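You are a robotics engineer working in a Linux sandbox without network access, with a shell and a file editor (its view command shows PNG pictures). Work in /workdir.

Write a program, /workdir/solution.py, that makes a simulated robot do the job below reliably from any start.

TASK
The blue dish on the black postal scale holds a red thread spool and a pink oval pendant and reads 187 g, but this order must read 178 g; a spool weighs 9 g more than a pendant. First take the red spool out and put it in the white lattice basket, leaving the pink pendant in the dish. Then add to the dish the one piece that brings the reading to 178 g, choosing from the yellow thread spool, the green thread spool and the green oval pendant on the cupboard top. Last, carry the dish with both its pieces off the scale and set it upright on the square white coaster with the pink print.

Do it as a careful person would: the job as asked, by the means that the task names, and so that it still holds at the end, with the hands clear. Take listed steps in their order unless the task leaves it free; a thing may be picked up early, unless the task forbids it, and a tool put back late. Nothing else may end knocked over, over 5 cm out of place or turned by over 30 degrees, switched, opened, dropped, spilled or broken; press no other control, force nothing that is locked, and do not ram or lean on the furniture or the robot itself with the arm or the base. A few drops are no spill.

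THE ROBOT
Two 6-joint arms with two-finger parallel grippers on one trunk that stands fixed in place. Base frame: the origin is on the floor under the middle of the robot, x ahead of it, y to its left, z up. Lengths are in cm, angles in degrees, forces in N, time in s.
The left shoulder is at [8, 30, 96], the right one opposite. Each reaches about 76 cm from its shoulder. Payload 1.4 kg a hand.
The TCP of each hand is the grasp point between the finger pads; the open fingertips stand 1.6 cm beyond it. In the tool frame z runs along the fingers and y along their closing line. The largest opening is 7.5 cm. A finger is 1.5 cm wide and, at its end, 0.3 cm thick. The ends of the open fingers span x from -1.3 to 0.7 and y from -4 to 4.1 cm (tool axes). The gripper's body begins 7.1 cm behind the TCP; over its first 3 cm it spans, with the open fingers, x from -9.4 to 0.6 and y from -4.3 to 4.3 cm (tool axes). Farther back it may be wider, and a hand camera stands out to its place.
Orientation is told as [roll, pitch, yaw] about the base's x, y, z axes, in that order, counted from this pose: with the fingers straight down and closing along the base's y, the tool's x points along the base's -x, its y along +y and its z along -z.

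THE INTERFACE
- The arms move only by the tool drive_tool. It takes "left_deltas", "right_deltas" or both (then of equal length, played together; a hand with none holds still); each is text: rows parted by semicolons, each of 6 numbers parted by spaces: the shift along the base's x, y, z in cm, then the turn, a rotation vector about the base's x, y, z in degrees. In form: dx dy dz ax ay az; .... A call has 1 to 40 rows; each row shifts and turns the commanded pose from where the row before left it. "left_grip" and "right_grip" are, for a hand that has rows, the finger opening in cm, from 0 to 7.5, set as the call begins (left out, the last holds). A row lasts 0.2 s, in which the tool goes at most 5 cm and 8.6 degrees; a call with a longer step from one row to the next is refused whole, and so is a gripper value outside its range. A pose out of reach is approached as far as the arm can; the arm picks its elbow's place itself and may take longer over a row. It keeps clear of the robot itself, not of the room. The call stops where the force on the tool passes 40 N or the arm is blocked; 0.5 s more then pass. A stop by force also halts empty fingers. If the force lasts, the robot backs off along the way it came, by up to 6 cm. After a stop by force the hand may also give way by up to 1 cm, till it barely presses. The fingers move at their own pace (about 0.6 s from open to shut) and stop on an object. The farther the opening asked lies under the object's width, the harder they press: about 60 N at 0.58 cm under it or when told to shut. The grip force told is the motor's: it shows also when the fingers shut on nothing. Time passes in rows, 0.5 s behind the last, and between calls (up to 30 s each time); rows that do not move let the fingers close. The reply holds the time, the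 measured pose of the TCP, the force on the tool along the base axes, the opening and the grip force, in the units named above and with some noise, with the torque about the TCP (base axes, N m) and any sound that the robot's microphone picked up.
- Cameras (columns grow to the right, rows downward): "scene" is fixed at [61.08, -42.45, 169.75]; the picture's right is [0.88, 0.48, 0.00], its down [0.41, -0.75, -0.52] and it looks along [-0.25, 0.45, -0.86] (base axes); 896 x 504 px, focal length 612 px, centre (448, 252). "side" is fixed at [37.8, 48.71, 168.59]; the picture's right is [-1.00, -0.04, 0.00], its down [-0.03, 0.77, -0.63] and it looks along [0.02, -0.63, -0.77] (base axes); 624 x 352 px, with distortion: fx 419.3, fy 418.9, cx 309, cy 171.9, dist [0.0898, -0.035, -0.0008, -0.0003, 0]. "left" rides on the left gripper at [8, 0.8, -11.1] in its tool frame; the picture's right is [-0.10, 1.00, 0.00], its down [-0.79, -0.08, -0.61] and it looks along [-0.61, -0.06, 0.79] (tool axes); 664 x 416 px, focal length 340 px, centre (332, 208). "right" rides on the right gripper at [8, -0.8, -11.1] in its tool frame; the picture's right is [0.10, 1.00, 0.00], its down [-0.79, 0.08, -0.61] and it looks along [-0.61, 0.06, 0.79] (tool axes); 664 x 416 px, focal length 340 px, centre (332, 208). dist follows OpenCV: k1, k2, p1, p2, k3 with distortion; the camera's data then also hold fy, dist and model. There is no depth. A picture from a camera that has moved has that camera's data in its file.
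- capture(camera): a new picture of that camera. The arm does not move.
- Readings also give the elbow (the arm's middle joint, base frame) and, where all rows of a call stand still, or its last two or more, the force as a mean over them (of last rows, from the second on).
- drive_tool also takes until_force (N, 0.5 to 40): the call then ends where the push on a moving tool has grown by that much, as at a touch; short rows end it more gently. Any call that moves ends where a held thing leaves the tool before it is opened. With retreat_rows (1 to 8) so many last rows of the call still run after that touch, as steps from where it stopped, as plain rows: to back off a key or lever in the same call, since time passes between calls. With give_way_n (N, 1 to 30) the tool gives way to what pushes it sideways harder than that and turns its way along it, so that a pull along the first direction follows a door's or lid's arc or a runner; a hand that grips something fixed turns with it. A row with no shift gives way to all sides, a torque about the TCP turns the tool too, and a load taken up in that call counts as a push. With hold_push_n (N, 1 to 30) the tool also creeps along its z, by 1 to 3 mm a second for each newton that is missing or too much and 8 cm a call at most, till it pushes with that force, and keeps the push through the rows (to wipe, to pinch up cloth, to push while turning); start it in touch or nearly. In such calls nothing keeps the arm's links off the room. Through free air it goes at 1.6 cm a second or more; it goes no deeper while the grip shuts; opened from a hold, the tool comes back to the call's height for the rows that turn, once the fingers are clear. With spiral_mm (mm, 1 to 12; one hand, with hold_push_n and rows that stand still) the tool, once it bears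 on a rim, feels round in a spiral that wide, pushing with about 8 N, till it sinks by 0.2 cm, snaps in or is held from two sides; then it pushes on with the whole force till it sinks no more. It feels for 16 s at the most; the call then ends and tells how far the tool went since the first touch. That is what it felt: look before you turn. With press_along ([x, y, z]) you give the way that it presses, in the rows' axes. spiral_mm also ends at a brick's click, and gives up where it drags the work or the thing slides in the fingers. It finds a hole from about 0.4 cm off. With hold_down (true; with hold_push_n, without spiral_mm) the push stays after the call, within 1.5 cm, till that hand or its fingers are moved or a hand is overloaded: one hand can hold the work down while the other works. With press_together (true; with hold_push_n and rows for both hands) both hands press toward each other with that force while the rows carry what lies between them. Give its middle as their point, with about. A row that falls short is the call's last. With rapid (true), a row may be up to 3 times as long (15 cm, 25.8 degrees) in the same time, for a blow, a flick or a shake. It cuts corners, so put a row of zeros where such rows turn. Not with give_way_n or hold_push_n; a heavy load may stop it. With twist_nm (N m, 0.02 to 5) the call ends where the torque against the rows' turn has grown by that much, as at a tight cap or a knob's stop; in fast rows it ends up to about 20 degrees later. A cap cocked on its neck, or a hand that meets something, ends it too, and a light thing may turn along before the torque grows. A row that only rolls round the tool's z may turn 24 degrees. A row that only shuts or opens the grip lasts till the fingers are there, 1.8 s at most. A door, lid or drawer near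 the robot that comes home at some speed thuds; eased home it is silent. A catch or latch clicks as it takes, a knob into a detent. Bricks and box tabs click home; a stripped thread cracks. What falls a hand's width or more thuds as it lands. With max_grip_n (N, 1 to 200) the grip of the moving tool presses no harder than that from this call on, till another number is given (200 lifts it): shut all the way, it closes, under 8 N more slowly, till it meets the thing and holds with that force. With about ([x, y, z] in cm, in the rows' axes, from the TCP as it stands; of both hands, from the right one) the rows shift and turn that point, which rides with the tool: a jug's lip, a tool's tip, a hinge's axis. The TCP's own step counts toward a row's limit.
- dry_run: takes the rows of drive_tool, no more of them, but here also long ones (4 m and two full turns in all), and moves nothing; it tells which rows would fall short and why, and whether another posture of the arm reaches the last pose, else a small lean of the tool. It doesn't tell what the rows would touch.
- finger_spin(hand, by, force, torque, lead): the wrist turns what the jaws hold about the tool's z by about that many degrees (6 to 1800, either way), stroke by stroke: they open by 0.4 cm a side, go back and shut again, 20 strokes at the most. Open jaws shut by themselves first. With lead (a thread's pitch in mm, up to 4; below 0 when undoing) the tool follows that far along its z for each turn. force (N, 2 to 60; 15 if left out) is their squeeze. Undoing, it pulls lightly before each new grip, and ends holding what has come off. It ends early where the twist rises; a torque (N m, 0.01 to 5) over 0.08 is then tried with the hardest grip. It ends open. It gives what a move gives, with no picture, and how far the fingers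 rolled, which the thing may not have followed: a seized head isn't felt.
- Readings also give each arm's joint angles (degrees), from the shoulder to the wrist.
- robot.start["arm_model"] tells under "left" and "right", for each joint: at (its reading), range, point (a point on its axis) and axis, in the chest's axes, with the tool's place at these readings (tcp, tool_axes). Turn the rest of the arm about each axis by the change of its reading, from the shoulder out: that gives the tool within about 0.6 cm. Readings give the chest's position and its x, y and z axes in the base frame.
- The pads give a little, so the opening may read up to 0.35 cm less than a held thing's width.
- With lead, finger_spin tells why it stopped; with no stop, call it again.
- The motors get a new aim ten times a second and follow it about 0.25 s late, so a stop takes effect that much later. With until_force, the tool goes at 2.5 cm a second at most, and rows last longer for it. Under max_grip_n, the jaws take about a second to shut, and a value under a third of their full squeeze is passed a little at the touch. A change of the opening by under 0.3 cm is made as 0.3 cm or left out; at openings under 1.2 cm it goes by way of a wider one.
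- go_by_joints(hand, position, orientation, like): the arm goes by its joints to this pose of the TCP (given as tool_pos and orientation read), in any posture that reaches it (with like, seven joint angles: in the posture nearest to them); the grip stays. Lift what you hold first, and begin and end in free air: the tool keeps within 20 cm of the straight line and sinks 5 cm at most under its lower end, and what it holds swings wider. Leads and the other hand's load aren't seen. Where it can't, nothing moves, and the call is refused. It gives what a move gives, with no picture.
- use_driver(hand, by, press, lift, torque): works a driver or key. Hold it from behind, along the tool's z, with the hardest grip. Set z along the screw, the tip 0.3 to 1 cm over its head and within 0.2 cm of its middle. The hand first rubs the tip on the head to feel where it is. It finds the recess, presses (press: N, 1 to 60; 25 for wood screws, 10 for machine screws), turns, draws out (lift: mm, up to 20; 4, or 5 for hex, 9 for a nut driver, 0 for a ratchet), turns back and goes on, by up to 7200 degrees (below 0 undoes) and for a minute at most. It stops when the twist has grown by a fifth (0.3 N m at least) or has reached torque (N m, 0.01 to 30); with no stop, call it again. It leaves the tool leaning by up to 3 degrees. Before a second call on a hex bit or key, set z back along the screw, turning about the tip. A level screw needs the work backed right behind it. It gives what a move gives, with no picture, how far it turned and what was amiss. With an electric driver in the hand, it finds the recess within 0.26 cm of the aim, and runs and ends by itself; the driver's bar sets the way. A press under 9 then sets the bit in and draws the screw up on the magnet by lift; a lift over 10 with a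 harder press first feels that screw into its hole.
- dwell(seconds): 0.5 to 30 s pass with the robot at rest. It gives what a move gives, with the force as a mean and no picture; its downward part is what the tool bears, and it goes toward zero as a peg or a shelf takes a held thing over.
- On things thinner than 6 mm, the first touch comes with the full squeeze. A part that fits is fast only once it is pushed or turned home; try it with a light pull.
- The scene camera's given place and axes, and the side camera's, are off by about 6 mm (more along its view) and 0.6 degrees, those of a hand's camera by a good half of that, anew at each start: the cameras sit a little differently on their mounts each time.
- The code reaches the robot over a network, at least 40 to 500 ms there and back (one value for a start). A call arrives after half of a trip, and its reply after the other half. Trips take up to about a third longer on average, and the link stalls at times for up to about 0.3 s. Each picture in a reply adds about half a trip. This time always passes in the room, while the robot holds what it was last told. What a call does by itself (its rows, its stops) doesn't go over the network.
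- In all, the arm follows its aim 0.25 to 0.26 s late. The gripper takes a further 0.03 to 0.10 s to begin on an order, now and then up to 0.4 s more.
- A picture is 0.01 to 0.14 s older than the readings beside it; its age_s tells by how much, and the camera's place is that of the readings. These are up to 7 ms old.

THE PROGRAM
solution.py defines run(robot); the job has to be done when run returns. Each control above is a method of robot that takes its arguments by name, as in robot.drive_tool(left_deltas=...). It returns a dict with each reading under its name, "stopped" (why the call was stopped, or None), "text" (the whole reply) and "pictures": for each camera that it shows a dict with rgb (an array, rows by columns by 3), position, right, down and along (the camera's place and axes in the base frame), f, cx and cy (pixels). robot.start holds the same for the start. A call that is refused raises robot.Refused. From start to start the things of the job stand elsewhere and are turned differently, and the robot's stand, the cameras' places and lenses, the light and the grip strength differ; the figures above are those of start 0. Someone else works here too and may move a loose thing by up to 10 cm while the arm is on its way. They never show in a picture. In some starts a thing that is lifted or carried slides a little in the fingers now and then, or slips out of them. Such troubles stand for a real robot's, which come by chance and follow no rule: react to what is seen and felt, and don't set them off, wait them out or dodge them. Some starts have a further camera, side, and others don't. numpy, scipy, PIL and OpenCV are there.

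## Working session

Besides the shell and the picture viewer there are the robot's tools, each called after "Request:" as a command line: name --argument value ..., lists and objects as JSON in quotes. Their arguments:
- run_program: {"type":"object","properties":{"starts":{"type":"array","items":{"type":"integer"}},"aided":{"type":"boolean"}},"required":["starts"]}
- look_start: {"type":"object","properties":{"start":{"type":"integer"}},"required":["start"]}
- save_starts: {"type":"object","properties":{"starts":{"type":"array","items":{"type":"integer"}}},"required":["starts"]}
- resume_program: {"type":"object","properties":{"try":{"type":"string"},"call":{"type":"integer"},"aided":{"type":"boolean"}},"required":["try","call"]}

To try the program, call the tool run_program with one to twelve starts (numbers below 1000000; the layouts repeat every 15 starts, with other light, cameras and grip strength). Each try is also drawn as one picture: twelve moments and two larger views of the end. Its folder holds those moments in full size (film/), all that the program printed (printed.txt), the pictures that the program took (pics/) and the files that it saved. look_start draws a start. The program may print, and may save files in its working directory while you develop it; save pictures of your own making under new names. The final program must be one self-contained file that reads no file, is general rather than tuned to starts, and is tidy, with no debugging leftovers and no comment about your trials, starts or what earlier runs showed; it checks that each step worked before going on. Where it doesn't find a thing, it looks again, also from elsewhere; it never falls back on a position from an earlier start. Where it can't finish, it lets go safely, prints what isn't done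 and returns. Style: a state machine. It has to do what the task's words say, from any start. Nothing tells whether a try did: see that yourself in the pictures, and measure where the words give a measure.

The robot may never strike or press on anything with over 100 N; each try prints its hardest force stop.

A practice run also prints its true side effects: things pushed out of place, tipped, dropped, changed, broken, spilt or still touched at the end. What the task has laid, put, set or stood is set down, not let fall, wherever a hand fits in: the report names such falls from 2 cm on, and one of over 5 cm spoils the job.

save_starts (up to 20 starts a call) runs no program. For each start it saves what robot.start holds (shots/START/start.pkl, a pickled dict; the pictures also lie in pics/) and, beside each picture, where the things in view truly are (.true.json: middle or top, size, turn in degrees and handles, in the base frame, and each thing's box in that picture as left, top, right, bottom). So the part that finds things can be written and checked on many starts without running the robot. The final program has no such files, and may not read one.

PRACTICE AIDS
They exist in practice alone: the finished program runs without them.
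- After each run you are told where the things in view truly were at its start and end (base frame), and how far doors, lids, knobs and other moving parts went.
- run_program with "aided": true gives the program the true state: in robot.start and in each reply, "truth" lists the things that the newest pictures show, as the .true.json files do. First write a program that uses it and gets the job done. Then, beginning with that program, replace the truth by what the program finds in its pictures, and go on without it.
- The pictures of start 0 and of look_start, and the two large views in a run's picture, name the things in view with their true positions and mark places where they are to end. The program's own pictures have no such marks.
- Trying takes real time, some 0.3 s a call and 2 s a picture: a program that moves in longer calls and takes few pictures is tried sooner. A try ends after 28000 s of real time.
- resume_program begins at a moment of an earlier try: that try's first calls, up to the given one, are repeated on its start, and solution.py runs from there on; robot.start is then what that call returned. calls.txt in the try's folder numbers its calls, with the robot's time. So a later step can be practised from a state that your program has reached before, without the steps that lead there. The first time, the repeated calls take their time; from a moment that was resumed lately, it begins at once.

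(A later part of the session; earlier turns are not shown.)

View /workdir/pics/a.png

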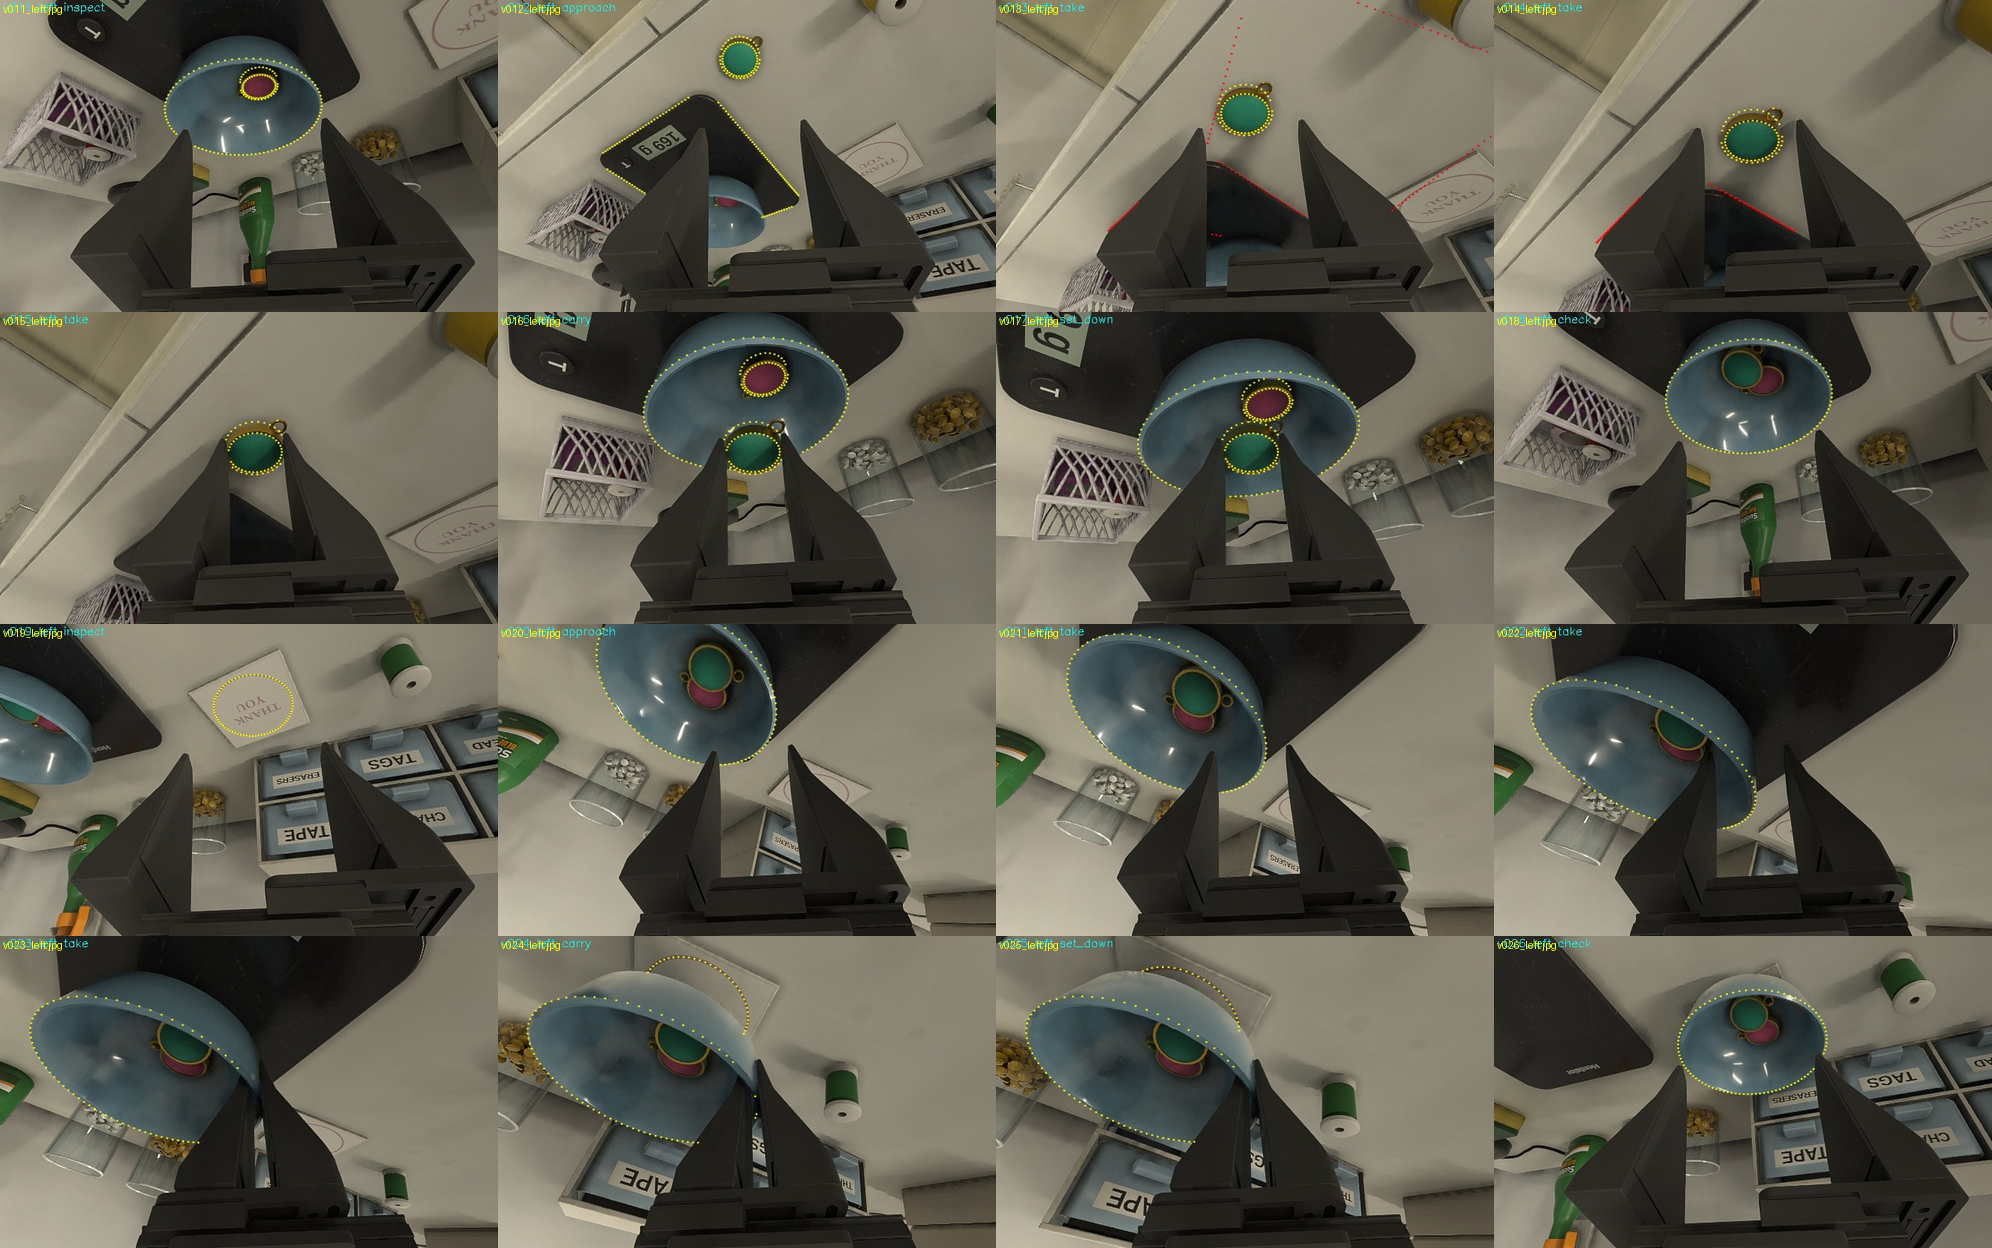

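```bash
cd /workdir && ls && ls runs dev && cat build.sh && cat dev/p1.py
```

```text
__pycache__
build.sh
dev
pics
runs
shots
solution.py
start0
summ.py
dev:
calib.py
col.py
ed.py
explib.py
fing.py
hook.py
kin.py
mont.py
ov.py
p1.py
p2.py
rep.py
sol.py
t_fixed.py
t_hand.py
t_mount.py
t_mount2.py
t_plan.py

runs:
002_start0
003_start0
004_start0
005_start0
#!/bin/sh
# build.sh [dev]
cd /workdir; cat dev/p1.py dev/p2.py > dev/sol.py; cp dev/sol.py solution.py
[ "$1" = dev ] && cat dev/hook.py >> solution.py
python -m py_compile solution.py && echo built $1
"""Swap the red spool in the dish for the green pendant, then move the dish to the coaster.

The fixed cameras give the rough places of things. Before each grasp and each release the
hand's camera fits the outline of the thing, which gives its pose relative to the fingers
however far the arm is from its readings. Lengths are in cm, angles in degrees.
"""
from dataclasses import dataclass, replace
from enum import Enum, auto
from typing import Callable

import cv2
import numpy as np
from scipy.ndimage import map_coordinates, uniform_filter1d
from scipy.spatial.transform import Rotation

TOP = 85.0                                  # height of the cupboard top
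AREA = np.array([[20.0, -45.0], [75.0, 50.0]])      # the part of it that is searched
UP = np.array([0.0, 0.0, 1.0])


# ---------------------------------------------------------------------------- geometry

def unit(v):
    return v / (np.linalg.norm(v, axis=-1, keepdims=True) + 1e-12)


def turn(vector):
    return Rotation.from_rotvec(vector, degrees=True).as_matrix()


def turn_vector(matrix):
    return Rotation.from_matrix(matrix).as_rotvec(degrees=True)


def yaw(angle):
    return turn(angle * UP)


def bearing(v):
    return np.degrees(np.arctan2(v[1], v[0]))


def level(angle):
    """The level unit vector with this bearing."""
    return yaw(angle)[:, 0]


def lean(axis):
    """The angle between an axis and the vertical."""
    return np.degrees(np.arccos(np.clip(axis[2], -1, 1)))


def righting(axis):
    """The smallest turn that makes an axis point up."""
    return turn(unit(np.cross(axis, UP)) * lean(axis))


def gap(a, b):
    """The level distance between two points."""
    return float(np.linalg.norm(a[:2] - b[:2]))


def ring(radius, z, count):
    angles = np.linspace(0, 2 * np.pi, count, endpoint=False)
    return np.c_[radius * np.cos(angles), radius * np.sin(angles), np.full(count, z)]


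def grid(half_x, half_y, step):
    x, y = np.meshgrid(np.arange(-half_x, half_x + 1e-6, step),
                       np.arange(-half_y, half_y + 1e-6, step))
    return np.c_[x.ravel(), y.ravel(), np.zeros(x.size)]


@dataclass(frozen=True)
class Pose:
    p: np.ndarray
    R: np.ndarray

    def __matmul__(self, other):
        return Pose(self.place(other.p), self.R @ other.R)

    def place(self, points):
        return np.asarray(points) @ self.R.T + self.p

    def local(self, points):
        return (points - self.p) @ self.R

    def inverse(self):
        return Pose(-self.p @ self.R, self.R.T)

    def shifted(self, shift):
        return Pose(self.p + shift, self.R)

    def turned(self, matrix):
        return Pose(self.p, matrix @ self.R)

    def at_height(self, z):
        return self.shifted((z - self.p[2]) * UP)

    def toward(self, other, share):
        rest = turn_vector(other.R @ self.R.T)
        return self.shifted(share * (other.p - self.p)).turned(turn(share * rest))

    @property
    def axis(self):
        return self.R[:, 2]


def upright(point, angle=0.0):
    return Pose(np.array(point, float), yaw(angle))


# ---------------------------------------------------------------------------- the things

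@dataclass(frozen=True)
class Contour:
    """Points of an outline, its direction there, and the way that the channel falls.

    With a width it is a bright band instead of an edge.
    """
    points: np.ndarray
    along: np.ndarray
    out: np.ndarray
    channel: str
    width: float = 0.0

    def where(self, keep):
        return replace(self, points=self.points[keep], along=self.along[keep], out=self.out[keep])

    def facing(self, eye):
        return ((eye - self.points) * self.out).sum(1) > 0


def circle(radius, z, channel, count, width=0.0):
    out = ring(1.0, 0.0, count)
    return Contour(ring(radius, z, count), np.cross(UP, out), out, channel, width)


def line(a, b, out, channel, count, width=0.0):
    along = unit(np.subtract(b, a))
    return Contour(np.linspace(a, b, count), np.tile(along, (count, 1)),
                   np.tile(out, (count, 1)), channel, width)


def rectangle(half, z, corner, channel, width=0.0):
    sides = []
    for k, out in enumerate(ring(1.0, 0.0, 4)):
        middle = out * half[k % 2] + z * UP
        reach = half[1 - k % 2] - corner
        span = np.cross(UP, out) * reach
        sides.append(line(middle - span, middle + span, out, channel, int(5 * reach), width))
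    return sides


def silhouette(radius, low, high, channel, count, eye):
    """The outline of a flat upright cylinder seen from above."""
    top, foot = circle(radius, high, channel, count), circle(radius, low, channel, count)
    return [top.where(~top.facing(eye)), foot.where(foot.facing(eye))]


@dataclass(frozen=True, eq=False)
class Kind:
    """A thing's model. Its origin is in the middle of its foot and its z points up."""
    name: str
    height: float
    radius: float
    top: Callable               # (x, y, margin) -> height of its upper side, grown by the margin
    outline: Callable = None    # eye -> contours
    hue: tuple = None           # where a patch of colour tells its place
    turns: range = range(1)     # the bearings in which it looks different
    sure: float = 0.6           # share of its outline that has to show
    floor: float = None         # height at which it bears other things
    profile: tuple = None       # (radius, height) of its outside, unless it is a cylinder

    @property
    def middle(self):
        return self.height / 2 * UP

    @property
    def hull(self):
        profile = self.profile or ((self.radius, 0), (self.radius, self.height))
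        return np.vstack([ring(radius, z, 24) for radius, z in profile] + [np.zeros((1, 3))])


def round_top(radius, height):
    return lambda x, y, margin: np.where(np.hypot(x, y) < radius + margin, height, -np.inf)


def box_top(half, height):
    return lambda x, y, margin: np.where(
        np.maximum(abs(x) - half[0], abs(y) - half[1]) < margin, height, -np.inf)


DISH_RIM, DISH_HEIGHT, DISH_WALL, DISH_SLOPE = 6.15, 5.1, 0.35, 15.0
DISH_OUTSIDE = ((3.7, 0.0), (5.3, 1.7), (DISH_RIM, DISH_HEIGHT))       # radius, height
DISH_INSIDE = ((3.5, 0.35), (4.95, 1.85), (DISH_RIM - DISH_WALL, DISH_HEIGHT))
BASKET_HALF, BASKET_HEIGHT, BASKET_WALL, BASKET_FLOOR = np.array([6.25, 4.25]), 6.0, 0.4, 0.3
SCALE_HALF = np.array([11.0, 8.5])
SPOOL_RADIUS, SPOOL_HEIGHT, FLANGE, THREAD_RADIUS, THREAD_END = 1.4, 4.3, 0.3, 1.22, 0.68
PENDANT_RADIUS, PENDANT_EDGE, DOME_RADIUS = 1.7, 0.7, 1.5
LOOP_PLACE, LOOP_RADIUS = np.array([2.25, 0.0, 0.35]), 0.55


def dish_top(x, y, margin):
    radius = np.hypot(x, y)
    inside = np.interp(radius + margin, *zip(*DISH_INSIDE))
    return np.where(radius < DISH_RIM + margin, inside, -np.inf)


def basket_top(x, y, margin):
    beyond = np.maximum(abs(x) - BASKET_HALF[0], abs(y) - BASKET_HALF[1])
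    return np.select([beyond < -BASKET_WALL - margin, beyond < margin],
                     [BASKET_FLOOR, BASKET_HEIGHT], -np.inf)


def spool_outline(eye):
    contours, off = [], np.hypot(eye[0], eye[1])
    thread = [THREAD_END + 0.1, SPOOL_HEIGHT - THREAD_END - 0.1]
    for end, (z, out) in enumerate(((0.0, -UP), (SPOOL_HEIGHT, UP))):
        beyond = (eye - z * UP) @ out
        if beyond > 0:
            face = circle(SPOOL_RADIUS, z, "white", 28)
            contours += [face.where(~face.facing(eye)), circle(0.33, z + 0.03 * out[2], "dark", 10)]
            thread[end] -= out[2] * min(0.65 * beyond / off, 2.0)
        radius, depth = (SPOOL_RADIUS, FLANGE) if beyond > 0 else (THREAD_RADIUS, THREAD_END)
        edge = circle(radius, z - depth * out[2], "red", 32)
        edge = edge.where(edge.out @ unit(eye * [1, 1, 0]) > 0.4)
        contours.append(replace(edge, out=np.tile(out, (len(edge.out), 1))))
    if off > 2 * SPOOL_RADIUS:
        for side in (-1, 1):
            out = level(bearing(eye) + side * np.degrees(np.arccos(THREAD_RADIUS / off)))
            contours.append(line(*(THREAD_RADIUS * out + z * UP for z in thread), out, "red", 12))
    return contours


def pendant_outline(channel):
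    return lambda eye: ([circle(DOME_RADIUS, PENDANT_EDGE, channel, 40)]
                        + silhouette(PENDANT_RADIUS, 0.0, PENDANT_EDGE, "gold", 32, eye))


def pendant_top(x, y, margin):
    return np.maximum(round_top(PENDANT_RADIUS, 0.9)(x, y, margin),
                      round_top(LOOP_RADIUS, 0.5)(x - LOOP_PLACE[0], y, margin))


def tape(name, height, channel):
    return Kind(name, height, 2.4, round_top(2.4, height),
                lambda eye: [circle(1.95, height, channel, 36, width=0.9)], sure=0.4)


def spare_spool(name, hue):
    return Kind(name, SPOOL_HEIGHT, SPOOL_RADIUS, round_top(SPOOL_RADIUS + 1, SPOOL_HEIGHT), hue=hue)


DISH = Kind("dish", DISH_HEIGHT, DISH_RIM, dish_top,
            lambda eye: [circle(DISH_RIM, DISH_HEIGHT, "blue", 90)],
            floor=DISH_INSIDE[0][1], profile=DISH_OUTSIDE)
SCALE = Kind("scale", 1.8, 8.5, box_top(SCALE_HALF, 1.8),
             lambda eye: rectangle(SCALE_HALF, 1.5, 2.0, "dark"),
             turns=range(0, 180, 4), sure=0.45, floor=1.8)
BASKET = Kind("basket", BASKET_HEIGHT, 4.25, basket_top,
              lambda eye: rectangle(BASKET_HALF - BASKET_WALL / 2, BASKET_HEIGHT - 0.1, 0.4,
                                    "lilac", BASKET_WALL),
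              turns=range(0, 180, 4), sure=0.68, floor=BASKET_FLOOR)
COASTER = Kind("coaster", 0.4, 4.75, round_top(5.3, 0.4),
               lambda eye: [circle(4.03, 0.4, "ink", 72, width=0.12)], floor=0.4)
SPOOL = Kind("red spool", SPOOL_HEIGHT, SPOOL_RADIUS, round_top(SPOOL_RADIUS, SPOOL_HEIGHT),
             spool_outline, hue=(346, 372), sure=0.55)
GREEN_PENDANT = Kind("green pendant", PENDANT_EDGE, PENDANT_RADIUS, pendant_top,
                     pendant_outline("green"), hue=(148, 182))
PINK_PENDANT = Kind("pink pendant", PENDANT_EDGE, PENDANT_RADIUS, pendant_top,
                    pendant_outline("red"), hue=(320, 345))
TAPES = (tape("purple tape", 3.0, "purple"), tape("pink tape", 1.5, "lilac"))
SPARE_SPOOLS = (spare_spool("yellow spool", (40, 56)), spare_spool("green spool", (105, 146)))


# ---------------------------------------------------------------------------- the hand's shape

FINGER_BACK = 0.7
FINGER = np.array([                 # sections: z, x of the flaring edge, thickness
    [1.6, -0.5, 0.3], [0.35, -1.55, 0.4], [-1.15, -2.6, 0.65], [-2.8, -3.9, 1.3], [-4.4, -7.0, 1.95],
    [-5.2, -9.0, 2.2], [-7.1, -9.4, 2.2]])
FINGER_SEEN_OUTER = np.array([      # a finger's outline as its camera sees it, y from the pad
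    [0.7, 0.26, 1.0], [0.7, 0.44, 0.1], [0.7, 0.65, -1.15], [0.7, 1.3, -2.8], [0.7, 1.96, -4.4]])
FINGER_SEEN_INNER = np.array([[0.3, 0, 1.46], [-0.45, 0, 1.46], [-1.5, 0, 0.36], [-2.5, 0, -1.12],
                              [-3.4, 0, -2.57]])
FINGER_SEEN_TIP = np.array([[0.7, 0.04, 1.29], [0.7, 0.17, 1.29]])
CAMERA_PLACE, CAMERA_RADIUS = np.array([8.0, 0.0, -11.1]), 2.0
WIDE = 7.5


def on_finger(points, opening, side):
    return (points + [0, opening / 2, 0]) * [1, side, 1]


def finger_points(z_values):
    flare, thick = (np.interp(z_values, FINGER[::-1, 0], FINGER[::-1, k]) for k in (1, 2))
    return np.vstack([np.c_[FINGER_BACK + share * (flare - FINGER_BACK), y * thick, z_values]
                      for share in (0, 0.5, 1) for y in (0, 1)])


def hand_points(opening):
    """Points on the surface of the fingers and the camera, in the tool frame."""
    finger = finger_points(np.r_[np.arange(1.6, -3, -0.4), np.arange(-3, -7.2, -1.0)])
    camera = CAMERA_PLACE + CAMERA_RADIUS * np.vstack([np.eye(3), -np.eye(3)])
    palm = np.linspace([FINGER_BACK, -4.3, -7.1], [FINGER_BACK, 4.3, -7.1], 7)
    return np.vstack([on_finger(finger, opening, side) for side in (-1, 1)] + [camera, palm])


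def finger_outline(opening):
    contours = []
    for side in (-1, 1):
        for chain, out in ((FINGER_SEEN_OUTER, [0, side, 0]), (FINGER_SEEN_INNER, [0, -side, 0]),
                           (FINGER_SEEN_TIP, [1, 0, 1])):
            corners = on_finger(chain, opening, side)
            contours += [line(a, b, out, "dark", 5) for a, b in zip(corners, corners[1:])]
    return contours


# ---------------------------------------------------------------------------- seeing

class View:
    """One picture, free of distortion and colour cast, and the camera that took it."""

    def __init__(self, picture, camera=None):
        self.camera = camera or camera_of(picture)
        self.f = np.array([picture["f"], picture.get("fy", picture["f"])])
        self.centre = np.array([picture["cx"], picture["cy"]]) - 0.5
        rgb = picture["rgb"]
        if "dist" in picture:
            lens = np.vstack([np.c_[np.diag(self.f), self.centre], UP])
            rgb = cv2.undistort(rgb, lens, np.array(picture["dist"], float))
        self.size = np.array(rgb.shape[1::-1])
        self.hidden = np.zeros(rgb.shape[:2], np.uint8)
        image = cv2.GaussianBlur(rgb.astype(np.float32), (0, 0), 0.7)
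        image /= self._white(image)
        self.hsv = cv2.cvtColor(image, cv2.COLOR_RGB2HSV)
        r, g, b = cv2.split(image)
        grey = (r + g + b) / 3
        pale = (self.hsv[..., 1] < 0.3) & (grey > 0.45)
        pale = cv2.erode(pale.astype(np.uint8), np.ones((3, 3)))
        self.channels = {
            "blue": 3 * (b - r), "red": 2 * (r - g), "green": 2 * (g - r), "gold": 1.5 * (g - b),
            "purple": 3 * (np.minimum(r, b) - g), "ink": 5 * (r - g) * pale,
            "lilac": grey + 2 * (b - g), "white": image.min(axis=2), "dark": -grey}

    def _white(self, image):
        """The colour of the bare cupboard top."""
        uv = self.project(grid(18, 38, 1.0) + [52, 0, TOP])
        colours = image[tuple(uv[self.shows(uv)].astype(int).T[::-1])]
        if len(colours) < 100:
            colours = image.reshape(-1, 3)[::50]
        grey = colours.mean(1)
        plain = (np.ptp(colours, axis=1) < 0.35 * grey) & (grey > 0.6 * np.percentile(grey, 92))
        return np.median(colours[plain] if plain.sum() > 20 else colours, axis=0) + 1e-3

    def project(self, points):
        q = self.camera.local(points)
        return self.centre + self.f * q[..., :2] / np.maximum(q[..., 2:], 0.1)

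    def slope(self, points, normals):
        """How far each point's image goes along its normal for a cm along x, y and z."""
        q = self.camera.local(points)
        across = normals * self.f / q[:, 2:]
        return np.c_[across, -(across * q[:, :2]).sum(1) / q[:, 2]] @ self.camera.R.T

    def pixels_per_cm(self, point):
        return self.f[0] / max(self.camera.local(point)[2], 3.0)

    def on_level(self, uv, z):
        ray = self.camera.R @ np.r_[(uv - self.centre) / self.f, 1]
        return self.camera.p + ray * (z - self.camera.p[2]) / min(ray[2], -1e-3)

    def shows(self, uv):
        inside = ((uv > 3) & (uv < self.size - 4)).all(axis=-1)
        inside[inside] = self.hidden[tuple(uv[inside].astype(int).T[::-1])] == 0
        return inside

    def sample(self, channel, uv):
        return map_coordinates(self.channels[channel], [uv[..., 1], uv[..., 0]], order=1,
                               mode="nearest")

    def shape(self, points):
        """The mask of the convex body with these corners."""
        mask = np.zeros_like(self.hidden)
        corners = np.clip(self.project(points), -5000, 5000).round().astype(np.int32)
        return cv2.fillConvexPoly(mask, cv2.convexHull(corners), 1)

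    def without(self, mask):
        """The same view with more of it hidden."""
        view = object.__new__(View)
        view.__dict__.update(self.__dict__, hidden=self.hidden | mask)
        return view

    def without_hand(self, tool, opening):
        bodies = [on_finger(finger_points(np.array(z)), opening, side)
                  for side in (-1, 1) for z in ([0.9, -1.0], [-1.0, -3.4], [-3.4, -7.1])]
        bodies.append([[x, y, z] for x in (-9.4, 0.7) for y in (-6, 6) for z in (-5.9, -12)])
        mask = np.max([self.shape(tool.place(body)) for body in bodies], axis=0)
        return self.without(cv2.dilate(mask, np.ones((5, 5))))

    def without_dish(self, dish, look_into):
        mask = self.shape(dish.place(DISH.hull))
        if look_into:
            mask &= 1 - self.shape(dish.place(ring(*DISH_INSIDE[-1], 32)))
        return self.without(mask)


def camera_of(picture):
    axes = np.array([picture["right"], picture["down"], picture["along"]]).T
    return Pose(np.array(picture["position"], float), Rotation.from_matrix(axes).as_matrix())


@dataclass(frozen=True)
class Sighting:
    pose: Pose
    share: float        # of the outline in view, the part that the picture confirms
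    shown: float        # the part of the outline that is in view

    @property
    def merit(self):
        return self.share * min(1.0, 0.5 + self.shown)


def match(view, contours, pose, reach):
    """Find the picture's edges within reach (pixels) of the contours of a thing at this pose."""
    offsets = np.linspace(-reach, reach, 2 * int(min(4 * reach, 30)) + 1)
    found, shown, total = [np.zeros((0, 7))], 0, 0
    for contour in contours:
        total += len(contour.points)
        contour = contour.where(view.shows(view.project(pose.place(contour.points))))
        if not len(contour.points):
            continue
        shown += len(contour.points)
        uv, ahead, outside = (view.project(pose.place(contour.points + 0.01 * step))
                              for step in (0, contour.along, contour.out))
        normals = unit((ahead - uv)[:, ::-1] * [1, -1])
        outward = ((outside - uv) * normals).sum(1) / 0.01
        normals *= np.sign(outward)[:, None]

        def fall(at):
            inner, outer = (view.sample(contour.channel, uv[:, None] + normals[:, None]
                                        * (offsets + at + side)[..., None]) for side in (-1, 1))
            return inner - outer

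        if contour.width:
            half = np.maximum(abs(outward) * contour.width / 2, 1.0)[:, None]
            a, b = fall(half), -fall(-half)
            response = uniform_filter1d(np.minimum(a, b) + (a + b) / 4, 3, axis=0)
        else:
            response = fall(0.0)
        best = (response * (1 - 0.3 * (offsets / reach) ** 2)).argmax(1)
        good = (response.max(1) > 0.06) & (best > 0) & (best < len(offsets) - 1)
        found.append(np.c_[contour.points, uv + normals * offsets[best, None], normals][good])
    return np.split(np.vstack(found), [3, 5], axis=1), shown, total


def fit(view, outline, seed, doubt, reach):
    """Fit a thing's pose to the picture.

    doubt: how far the seed may be off in x, y, z and about them; reach: how far to search (cm).
    """
    pose, prior = seed, 1 / np.square(doubt)
    first = reach * view.pixels_per_cm(seed.p)
    for pixels in np.maximum([first, first / 1.6, first / 2.5, first / 4, 3, 2.5], 2.5):
        contours = outline(pose.local(view.camera.p))
        (points, uv, normals), shown, total = match(view, contours, pose, pixels)
        if len(points) < 8:
            return None
        noise = pixels / 5
        for _ in range(3):
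            placed = pose.place(points)
            error = ((view.project(placed) - uv) * normals).sum(1)
            slope = view.slope(placed, normals)
            jacobian = np.c_[slope, np.radians(np.cross(placed - pose.p, slope))]
            weight = 0.4 / (noise ** 2 + error ** 2)
            strayed = np.r_[pose.p - seed.p, turn_vector(pose.R @ seed.R.T)]
            step = -np.linalg.solve(jacobian.T * weight @ jacobian + np.diag(prior),
                                    jacobian.T @ (weight * error) + prior * strayed)
            pose = pose.shifted(step[:3]).turned(turn(step[3:]))
    if (strayed ** 2 * prior).max() > 16:
        return None
    return Sighting(pose, (abs(error) < 1.2).sum() / shown, shown / total)


def best_fit(view, kind, seeds, doubt, reach, least_shown=0.3):
    """The best fit from any of the seeds, or None if the picture doesn't bear it out."""
    fits = [fit(view, kind.outline, seed, doubt, reach) for seed in seeds]
    fits = [f for f in fits if f and f.share >= kind.sure and f.shown >= least_shown]
    return max(fits, key=lambda f: f.merit, default=None)


def outline_places(view, kind, foot, area, count=4):
    """Upright poses at which the picture, seen from above, is most like a thing's flat outline."""
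    cell = 0.2
    contours = kind.outline(100 * UP)
    points, out = (np.vstack([getattr(c, part) for c in contours]) for part in ("points", "out"))
    width, radius = contours[0].width, int(np.hypot(*points[:, :2].T).max() / cell) + 6
    xs, ys = (np.arange(low - radius * cell, high + radius * cell, cell) for low, high in area.T)
    plane = np.stack(np.broadcast_arrays(xs[:, None], ys, foot + points[0, 2]), axis=-1)
    uv = view.project(plane)
    flat, shows = view.sample(contours[0].channel, uv), view.shows(uv)
    if width:
        size = 2 * int(width / cell / 2) + 5
        flat = np.clip(cv2.morphologyEx(flat, cv2.MORPH_TOPHAT, np.ones((size, size))), 0, 0.2)
        strokes = ((0.0, 1.0), (-width - 0.5, -0.5), (width + 0.5, -0.5))
    else:
        flat = np.clip(flat, -0.6, 0.4)
        strokes = ((-0.3, 1.0), (0.4, -1.0))
    if shows.sum() < 100:
        return []
    flat = cv2.GaussianBlur(np.where(shows, flat, np.median(flat[shows])), (0, 0), 1.0)
    scores = []
    for angle in kind.turns:
        pattern = np.zeros((2 * radius + 1, 2 * radius + 1), np.float32)
        for offset, weight in strokes:
            cells = ((points + offset * out) @ yaw(angle).T / cell).round().astype(int) + radius
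            np.add.at(pattern, tuple(np.clip(cells[:, :2], 0, 2 * radius).T), weight)
        scores.append(cv2.matchTemplate(flat.astype(np.float32), pattern, cv2.TM_CCORR))
    score, angles = np.max(scores, axis=0), np.argmax(scores, axis=0)
    places = []
    for _ in range(count):
        i, j = np.unravel_index(score.argmax(), score.shape)
        places.append(upright([xs[i + radius], ys[j + radius], foot], kind.turns[angles[i, j]]))
        score[max(i - 4, 0):i + 5, max(j - 4, 0):j + 5] = -np.inf
    return places


def colour_places(view, kind, ground):
    """Upright poses under the patches that have a thing's colour and size, the largest first."""
    hue, saturation, value = cv2.split(view.hsv)
    low, high = kind.hue
    mask = ((hue - low) % 360 < high - low) & (saturation > 0.3) & (saturation * value > 0.07)
    mask = cv2.morphologyEx((mask & (view.hidden == 0)).astype(np.uint8), cv2.MORPH_OPEN,
                            np.ones((2, 2)))
    _, _, stats, centres = cv2.connectedComponentsWithStats(mask)
    places = []
    for pixels, centre in zip(stats[1:, cv2.CC_STAT_AREA], centres[1:]):
        rise = max(kind.height / 2, 0.7)
        point = view.on_level(centre, TOP + 1 + rise)
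        foot = ground(kind, point)
        point = view.on_level(centre, foot + rise)
        size = pixels / view.pixels_per_cm(point) ** 2
        if pixels >= 10 and 0.6 < size < 20 and ((AREA[0] < point[:2]) & (point[:2] < AREA[1])).all():
            places.append((size, upright([*point[:2], foot])))
    return [pose for _, pose in sorted(places, key=lambda place: -place[0])]


def with_loop(view, pose):
    """A pendant's pose, turned so that its x points at the loop."""
    angles = np.arange(0, 360, 5)
    loop = ring(0.4, 0.0, 10) + LOOP_PLACE
    uv = view.project(pose.place(np.array([loop @ yaw(angle).T for angle in angles])))
    body = view.without(view.shape(pose.place(GREEN_PENDANT.hull * [1.03, 1.03, 1])))
    gold = np.where(body.shows(uv), view.sample("gold", uv), 0.08).mean(axis=1)
    return pose @ upright([0, 0, 0], angles[uniform_filter1d(gold, 3, mode="wrap").argmax()])
```

```bash
cd /workdir && sed -n 1,420p dev/p2.py
```

```text
# ---------------------------------------------------------------------------- the arms

class Setback(Exception):
    """A step didn't work."""


def aimed(heading, tilt=0.0, roll=0.0):
    """A hand whose fingers point down, swung ahead by the tilt and to the left by the roll."""
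    return yaw(heading) @ turn([roll, 0, 0]) @ turn([0, -tilt, 0]) @ np.diag([-1.0, 1.0, -1.0])


def angle_between(a, b):
    return float(np.linalg.norm(turn_vector(a.R @ b.R.T)))


class Chain:
    """An arm's joints."""

    def __init__(self, model, chest):
        moving = np.linalg.norm(model["axis"], axis=1) > 0.5
        self.home, self.limits = np.array(model["at"])[moving], np.array(model["range"])[moving]
        self.points = chest.place(np.array(model["point"])[moving])
        self.axes = unit(np.array(model["axis"])[moving]) @ chest.R.T
        self.tool = chest @ Pose(np.array(model["tcp"]), np.array(model["tool_axes"]).T)

    def forward(self, angles):
        """The tool's pose at these joint angles, and how it goes with each of them."""
        link, points, axes = upright([0, 0, 0]), [], []
        for point, axis, R in zip(self.points, self.axes,
                                  turn(self.axes * (angles - self.home)[:, None])):
            points.append(link.place(point))
            axes.append(link.R @ axis)
            link = link @ Pose(point - R @ point, R)
        tool = link @ self.tool
        return tool, np.c_[np.radians(np.cross(axes, tool.p - points)), axes].T

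    def reaches(self, goal, spare):
        """Whether the tool gets to the goal with so many degrees to spare in each joint."""
        angles, weights = self.home, np.repeat([1.0, 0.3], 3)
        for _ in range(20):
            tool, slopes = self.forward(angles)
            error = weights * np.r_[goal.p - tool.p, turn_vector(goal.R @ tool.R.T)]
            if np.linalg.norm(error) < 0.05:
                return bool((abs(angles - self.limits.mean(1)) < np.ptp(self.limits, axis=1) / 2
                             - spare).all())
            slopes = weights[:, None] * slopes
            step = np.linalg.solve(slopes.T @ slopes + 1e-4 * np.eye(6), slopes.T @ error)
            angles = angles + step * min(1.0, 25 / abs(step).max())
        return False


TRAVEL = TOP + 13.0             # the TCP's height when an empty hand goes from place to place


class Arm:
    """One arm. Its poses are the readings, corrected by what its camera has shown."""

    def __init__(self, robot, side):
        start = robot.start
        self.robot, self.side = robot, side
        chest = Pose(np.array(start["chest position"]), np.array(start["chest axes"]).T)
        self.chain = Chain(start["arm_model"][side], chest)
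        self.base = self.chain.points[0] * [1, 1, 0]
        self._take(start)
        self.twist, self.rise, self.trued = np.eye(3), 0.0, False
        self.told_mount = self.reading.inverse() @ camera_of(start["pictures"][side])
        self.mount, self.mount_share = self.told_mount, 0.6
        self._find_fingers(start["pictures"][side])

    def _take(self, reply):
        angles = Rotation.from_euler("xyz", reply[f"{self.side}_orientation"], degrees=True)
        self.reading = Pose(np.array(reply[f"{self.side}_tool_pos"]), angles.as_matrix() @ aimed(0))
        self.opening = reply[f"{self.side}_grip_width"]

    def _find_fingers(self, picture):
        """Learn how the camera sits on the hand from where it sees the fingers."""
        view = View(picture)
        seen = fit(view, lambda eye: finger_outline(self.opening),
                   view.camera @ self.told_mount.inverse(), [0.35] * 6, 0.9)
        if seen and seen.share > self.mount_share:
            self.mount, self.mount_share = seen.pose.inverse() @ view.camera, seen.share

    def azimuth(self, point):
        return bearing(point - self.base)

    def _error(self, point):
        facing = yaw(self.azimuth(point))
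        return facing @ self.twist @ facing.T

    @property
    def tool(self):
        return self.reading.turned(self._error(self.reading.p)).shifted(self.rise * UP)

    def _as_read(self, pose):
        return pose.turned(self._error(pose.p).T).shifted(-self.rise * UP)

    def true_up(self, seen, foot):
        """Learn the readings' error from a thing known to stand upright at this height."""
        in_tool, facing = self.tool.inverse() @ seen, yaw(self.azimuth(self.reading.p))
        self.twist = facing.T @ righting(seen.axis) @ facing @ self.twist
        self.rise += foot - (self.tool @ in_tool).p[2]
        self.trued = True
        return self.tool @ in_tool

    def reaches(self, pose, spare=1.0):
        """Whether the arm gets to this pose with so many cm to spare."""
        farther = pose.shifted(spare * level(self.azimuth(pose.p)))
        return self.chain.reaches(self._as_read(farther), 3.0)

    def aloft(self, pose, z=TRAVEL):
        """The pose above this one, swung outward as far as the arm needs to get there."""
        across = level(self.azimuth(pose.p) - 90)
        for tilt in range(0, 31, 3):
            raised = pose.at_height(max(z, pose.p[2])).turned(turn(tilt * across))
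            if self.reaches(raised):
                return raised
        return pose.at_height(max(z, pose.p[2])).shifted(-3 * level(self.azimuth(pose.p)))

    def look(self):
        picture = self.robot.capture(camera=self.side)["pictures"][self.side]
        self.reading = camera_of(picture) @ self.told_mount.inverse()
        if self.opening > WIDE - 0.2 and self.mount_share < 0.9:
            self._find_fingers(picture)
        return View(picture, self.tool @ self.mount).without_hand(self.tool, self.opening)

    def _drive(self, rows, opening=None, **options):
        options[f"{self.side}_deltas"] = "; ".join(" ".join(f"{v:.4f}" for v in row) for row in rows)
        if opening is not None:
            options[f"{self.side}_grip"] = opening
        reply = self.robot.drive_tool(**options)
        self._take(reply)
        return reply["stopped"]

    def _rows(self, goal, pace):
        """Rows from here to the goal that start and end slowly."""
        aim = self._as_read(goal)
        way = np.r_[aim.p - self.reading.p, turn_vector(aim.R @ self.reading.R.T)]
        length = max(np.linalg.norm(way[:3]), np.linalg.norm(way[3:]) / 2)
        count = int(np.clip(np.ceil(np.pi / 2 * length / pace), 1, 40))
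        shares = np.sin(np.pi * (np.arange(count) + 0.5) / count)
        return np.outer(shares / shares.sum(), way)

    def go(self, goal, pace=3.5, opening=None):
        stopped = self._drive(self._rows(goal, pace), opening)
        if stopped:
            raise Setback(f"the {self.side} arm was stopped: {stopped}")

    def settle(self, goal, within=0.2, pace=2.5, opening=None):
        """Go to the goal, and make up for what the joints' friction leaves undone."""
        for _ in range(6):
            self.go(goal, pace, opening)
            if np.linalg.norm(self.tool.p - goal.p) < within:
                return
        if np.linalg.norm(self.tool.p - goal.p) > 1.5:
            raise Setback(f"the {self.side} arm fell short")

    def descend(self, goal, touch=10.0):
        """Go gently down to the goal or to a touch. Returns how much of the way is left."""
        self.go(goal.at_height((self.tool.p[2] + goal.p[2]) / 2), pace=1.5)
        for _ in range(3):
            stopped = self._drive(self._rows(goal, 0.6), until_force=touch)
            if stopped or self.tool.p[2] < goal.p[2] + 0.1:
                break
        return self.tool.p[2] - goal.p[2]

    def grip(self, opening):
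        self._drive(np.zeros((1, 6)), opening)

    def climb(self):
        if self.tool.p[2] < TRAVEL - 1.5:
            self.go(self.aloft(self.tool), pace=2.5)

    def travel(self, goal, opening=None):
        self.climb()
        self.go(goal, opening=opening)

    def _folded(self, azimuth, tilt=8.0):
        return Pose(self.base + 21 * level(azimuth) + TRAVEL * UP, aimed(azimuth, tilt))

    def leave_start(self):
        """Draw the hand back from the cupboard before it rises, as things may hang above it."""
        if self.side == "right":
            self.go(self._folded(0, 0).at_height(self.tool.p[2] + 1.5))
        else:
            self.climb()
        self.park()

    def park(self):
        parked = self._folded(10 if self.side == "right" else 20)
        if gap(self.tool.p, parked.p) > 2 or self.tool.p[2] < TRAVEL - 1.5:
            self.travel(parked, opening=WIDE)

    def viewpoint(self, target):
        """A pose from which the camera looks down on the target about as steeply as it can."""
        ray = turn([0, -21, 0]) @ UP
        options = []
        for spin in (0,) if self.side == "right" else (0, 45, 90):
            for outward in range(0, 50, 4):
                azimuth = self.azimuth(target)
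                R = turn(outward * level(azimuth - 90)) @ aimed(azimuth + spin, spin / 6)
                eye, down = R @ self.mount.p, R @ ray
                spot = eye + down * (target[2] - TRAVEL - eye[2]) / down[2]
                options.append((lean(-down) + spin / 7, Pose(target - spot, R)))
        return self.cheapest(options)

    def cheapest(self, options, rise=0.0, onward=lambda pose: [pose]):
        """Of (cost, pose) options, the cheapest that the arm reaches, also from so far above.

        It has to reach one of the poses that it may go on to from there, too.
        """
        poses = [pose for _, pose in sorted(options, key=lambda option: option[0])]
        for spare in (1.3, 0.3):
            for pose in poses:
                if (self.reaches(pose.shifted(rise * UP), spare) and self.reaches(pose, spare)
                        and any(self.reaches(later, spare) for later in onward(pose))):
                    return pose
        raise Setback(f"the {self.side} arm doesn't reach there")


# ---------------------------------------------------------------------------- the cupboard top

BEARERS = (SCALE, COASTER, BASKET, DISH)            # each may stand on those before it
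PENDANTS = (GREEN_PENDANT, PINK_PENDANT)


class World:
    """Where the things were last seen."""

    def __init__(self):
        self.poses = {}

    def top(self, kind, points, margin=0.0):
        pose = self.poses[kind]
        local = (points - pose.p) @ yaw(bearing(pose.R[:, 0]))
        return pose.p[2] + kind.top(local[..., 0], local[..., 1], margin)

    def covers(self, kind, point, margin=0.0):
        return kind in self.poses and np.isfinite(self.top(kind, point, margin))

    def holds(self, bearer, kind, margin=0.0):
        return kind in self.poses and self.covers(bearer, self.poses[kind].place(kind.middle), margin)

    def ground(self, kind, point, margin=0.0):
        """The height at which a thing would rest at this place."""
        below = BEARERS[:BEARERS.index(kind)] if kind in BEARERS else BEARERS
        return max([TOP] + [self.poses[bearer].p[2] + bearer.floor for bearer in below
                            if self.covers(bearer, point, margin)])

    def contents(self, bearer):
        return [kind for kind in self.poses
                if bearer in (DISH, BASKET) and kind not in BEARERS and self.holds(bearer, kind)]

    def put(self, kind, pose):
        """Note a thing's new pose. What it holds goes along."""
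        for piece in self.contents(kind):
            old = self.poses[kind]
            swing = (bearing(pose.R[:, 0]) - bearing(old.R[:, 0]) + 90) % 180 - 90
            change = upright(pose.p, swing if kind is BASKET else 0) @ upright(old.p).inverse()
            self.poses[piece] = change @ self.poses[piece]
        self.poses[kind] = pose

    def lowest(self, places, shape, kinds, margin):
        """How low a shape's origin can come down at each of these places."""
        points = places[:, None] + shape
        tops = np.full(points.shape[:2], TOP)
        for kind in kinds:
            tops = np.maximum(tops, self.top(kind, points, margin))
        return (tops - shape[:, 2]).max(axis=1)

    def besides(self, kind):
        return [other for other in self.poses if other is not kind and other not in self.contents(kind)]


def around(point, reach):
    return point[:2] + np.array([[-reach], [reach]])


def lying(pose):
    return 45 < lean(pose.axis) < 135


def lying_spools(place):
    """The poses of a spool that lies on its side at this place."""
    poses = [Pose(place.p + SPOOL_RADIUS * UP, yaw(angle) @ turn([0, 90, 0]))
             for angle in range(0, 180, 30)]
    return [pose.shifted(-pose.R @ SPOOL.middle) for pose in poses]


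def underside(kind, pose):
    return pose.place(kind.hull)[:, 2].min()


def along_ray(view, kind, pose, foot):
    """The pose slid along the camera's ray till the thing rests at this height."""
    ray = pose.place(kind.height * UP) - view.camera.p
    return pose.shifted(ray * (foot - underside(kind, pose)) / ray[2])


class Eyes:
    """Finds things in pictures and notes them in the world."""

    def __init__(self, robot, world):
        self.robot, self.world = robot, world
        self.cameras = [name for name in ("scene", "side") if name in robot.start["pictures"]]
        self.hints = {}

    def fixed_views(self):
        for name in self.cameras:
            yield View(self.robot.capture(camera=name)["pictures"][name])

    def from_afar(self, view, kind):
        """The pose of a large thing in a fixed camera's picture, or None."""
        foot = TOP + (SCALE.height if kind is DISH else 0)
        seen = best_fit(view, kind, outline_places(view, kind, foot, AREA),
                        [3, 3, 2, 0.6, 0.6, 10], 0.7, least_shown=0.6)
        if seen:
            pose = seen.pose.turned(righting(seen.pose.axis))
            return along_ray(view, kind, pose, self.world.ground(kind, pose.p))
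        return None

    def survey(self):
        """Note the large things, and where the small ones seem to be."""
        found, self.hints = set(), {}
        for view in self.fixed_views():
            for kind in BEARERS:
                pose = None if kind in found else self.from_afar(view, kind)
                if pose:
                    self.world.put(kind, pose)
                    found.add(kind)
            for kind in (SPOOL, *PENDANTS):
                self.hints.setdefault(kind, []).extend(colour_places(view, kind, self.world.ground)[:3])

    def _large_fit(self, view, kind, trued, least_shown):
        """Fit a large thing where it was last seen or, failing that, anywhere in the picture."""
        known = self.world.poses.get(kind)
        tilt, rise = (1.5, 0.5) if trued else (4.0, 1.2)
        searches = [(known.p[2], around(known.p, 4))] if known else []
        searches += [(foot, around(view.on_level(view.centre - [0, 80], foot), 22))
                     for foot in ((TOP + SCALE.height, TOP) if kind is DISH else (TOP,))]
        for k, (foot, area) in enumerate(searches):
            near = bool(known) and k == 0
            seen = best_fit(view, kind, [known] * near + outline_places(view, kind, foot, area),
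                            [2, 2, rise, tilt, tilt, 10], 0.8, least_shown if near else 0.55)
            if seen:
                return seen
        return None

    def _small_fit(self, view, kind, least_shown):
        """Fit a small thing that rests flat or, failing that, in any way."""
        world, known = self.world, self.world.poses.get(kind)
        if kind.hue:
            places = colour_places(view, kind, world.ground)[:3]
        else:
            basket = world.poses[BASKET].p
            places = outline_places(view, kind, basket[2] + BASKET_FLOOR, around(basket, 4.5))
        places += [known] if known else []
        tries = [(places, 0.15, 1.0)]
        if kind is SPOOL:
            tries.append(([pose for place in places for pose in lying_spools(place)], 0.3, 4.0))
        if kind.hue:
            tries.append((places, 1.0, 12.0))
        for seeds, rise, tilt in tries:
            seen = best_fit(view, kind, seeds, [2, 2, rise, tilt, tilt, 20], 0.7, least_shown)
            if seen:
                return seen
        return None

    def sight(self, arm, view, kind, least_shown=0.45):
        """Find a thing in a hand's view and note it. A large one also trues the arm."""
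        world = self.world
        view.camera = arm.tool @ arm.mount
        if kind not in (DISH, COASTER) and DISH in world.poses:
            view = view.without_dish(world.poses[DISH], look_into=kind not in BEARERS)
        if kind in BEARERS:
            seen = self._large_fit(view, kind, arm.trued, least_shown)
        else:
            seen = self._small_fit(view, kind, least_shown)
        if not seen:
            return False
        pose = seen.pose
        if kind in BEARERS:
            feet = [world.ground(kind, pose.p, margin) for margin in (-1.5, 1.5)]
            foot = min(feet, key=lambda z: abs(z - pose.p[2]))
            if kind is not SCALE and seen.shown > 0.55:
                pose = arm.true_up(pose, foot)
            else:
                pose = along_ray(view, kind, pose.turned(righting(pose.axis)), foot)
        elif lean(pose.axis) < 5:
            pose = pose.turned(righting(pose.axis))
        world.put(kind, with_loop(view, pose) if kind in PENDANTS else pose)
        return True

    def in_goal(self, view, errand):
        """Whether a patch of the thing's colour shows inside its goal."""
        return any(self.world.covers(errand.goal, place.p)
                   for place in colour_places(view, errand.thing, self.world.ground))

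    def spare_spools(self, arm, view):
        """Note the other spools where they stand near the hand."""
        view.camera = arm.tool @ arm.mount
        for kind in SPARE_SPOOLS:
            for pose in colour_places(view, kind, self.world.ground):
                size = view.pixels_per_cm(pose.p)
                if size > 12 and all(gap(pose.p, self.world.poses[other].p) > other.radius + 1
                                     for other in (*PENDANTS, DISH) if other in self.world.poses):
                    self.world.put(kind, pose)
                    break


# ---------------------------------------------------------------------------- grasps

def holding(point, R, pad):
    """The tool pose that brings this place between its pads to the point."""
    return Pose(point - R @ pad, R)


def spool_grasps(pose, azimuth):
    if not lying(pose):
```

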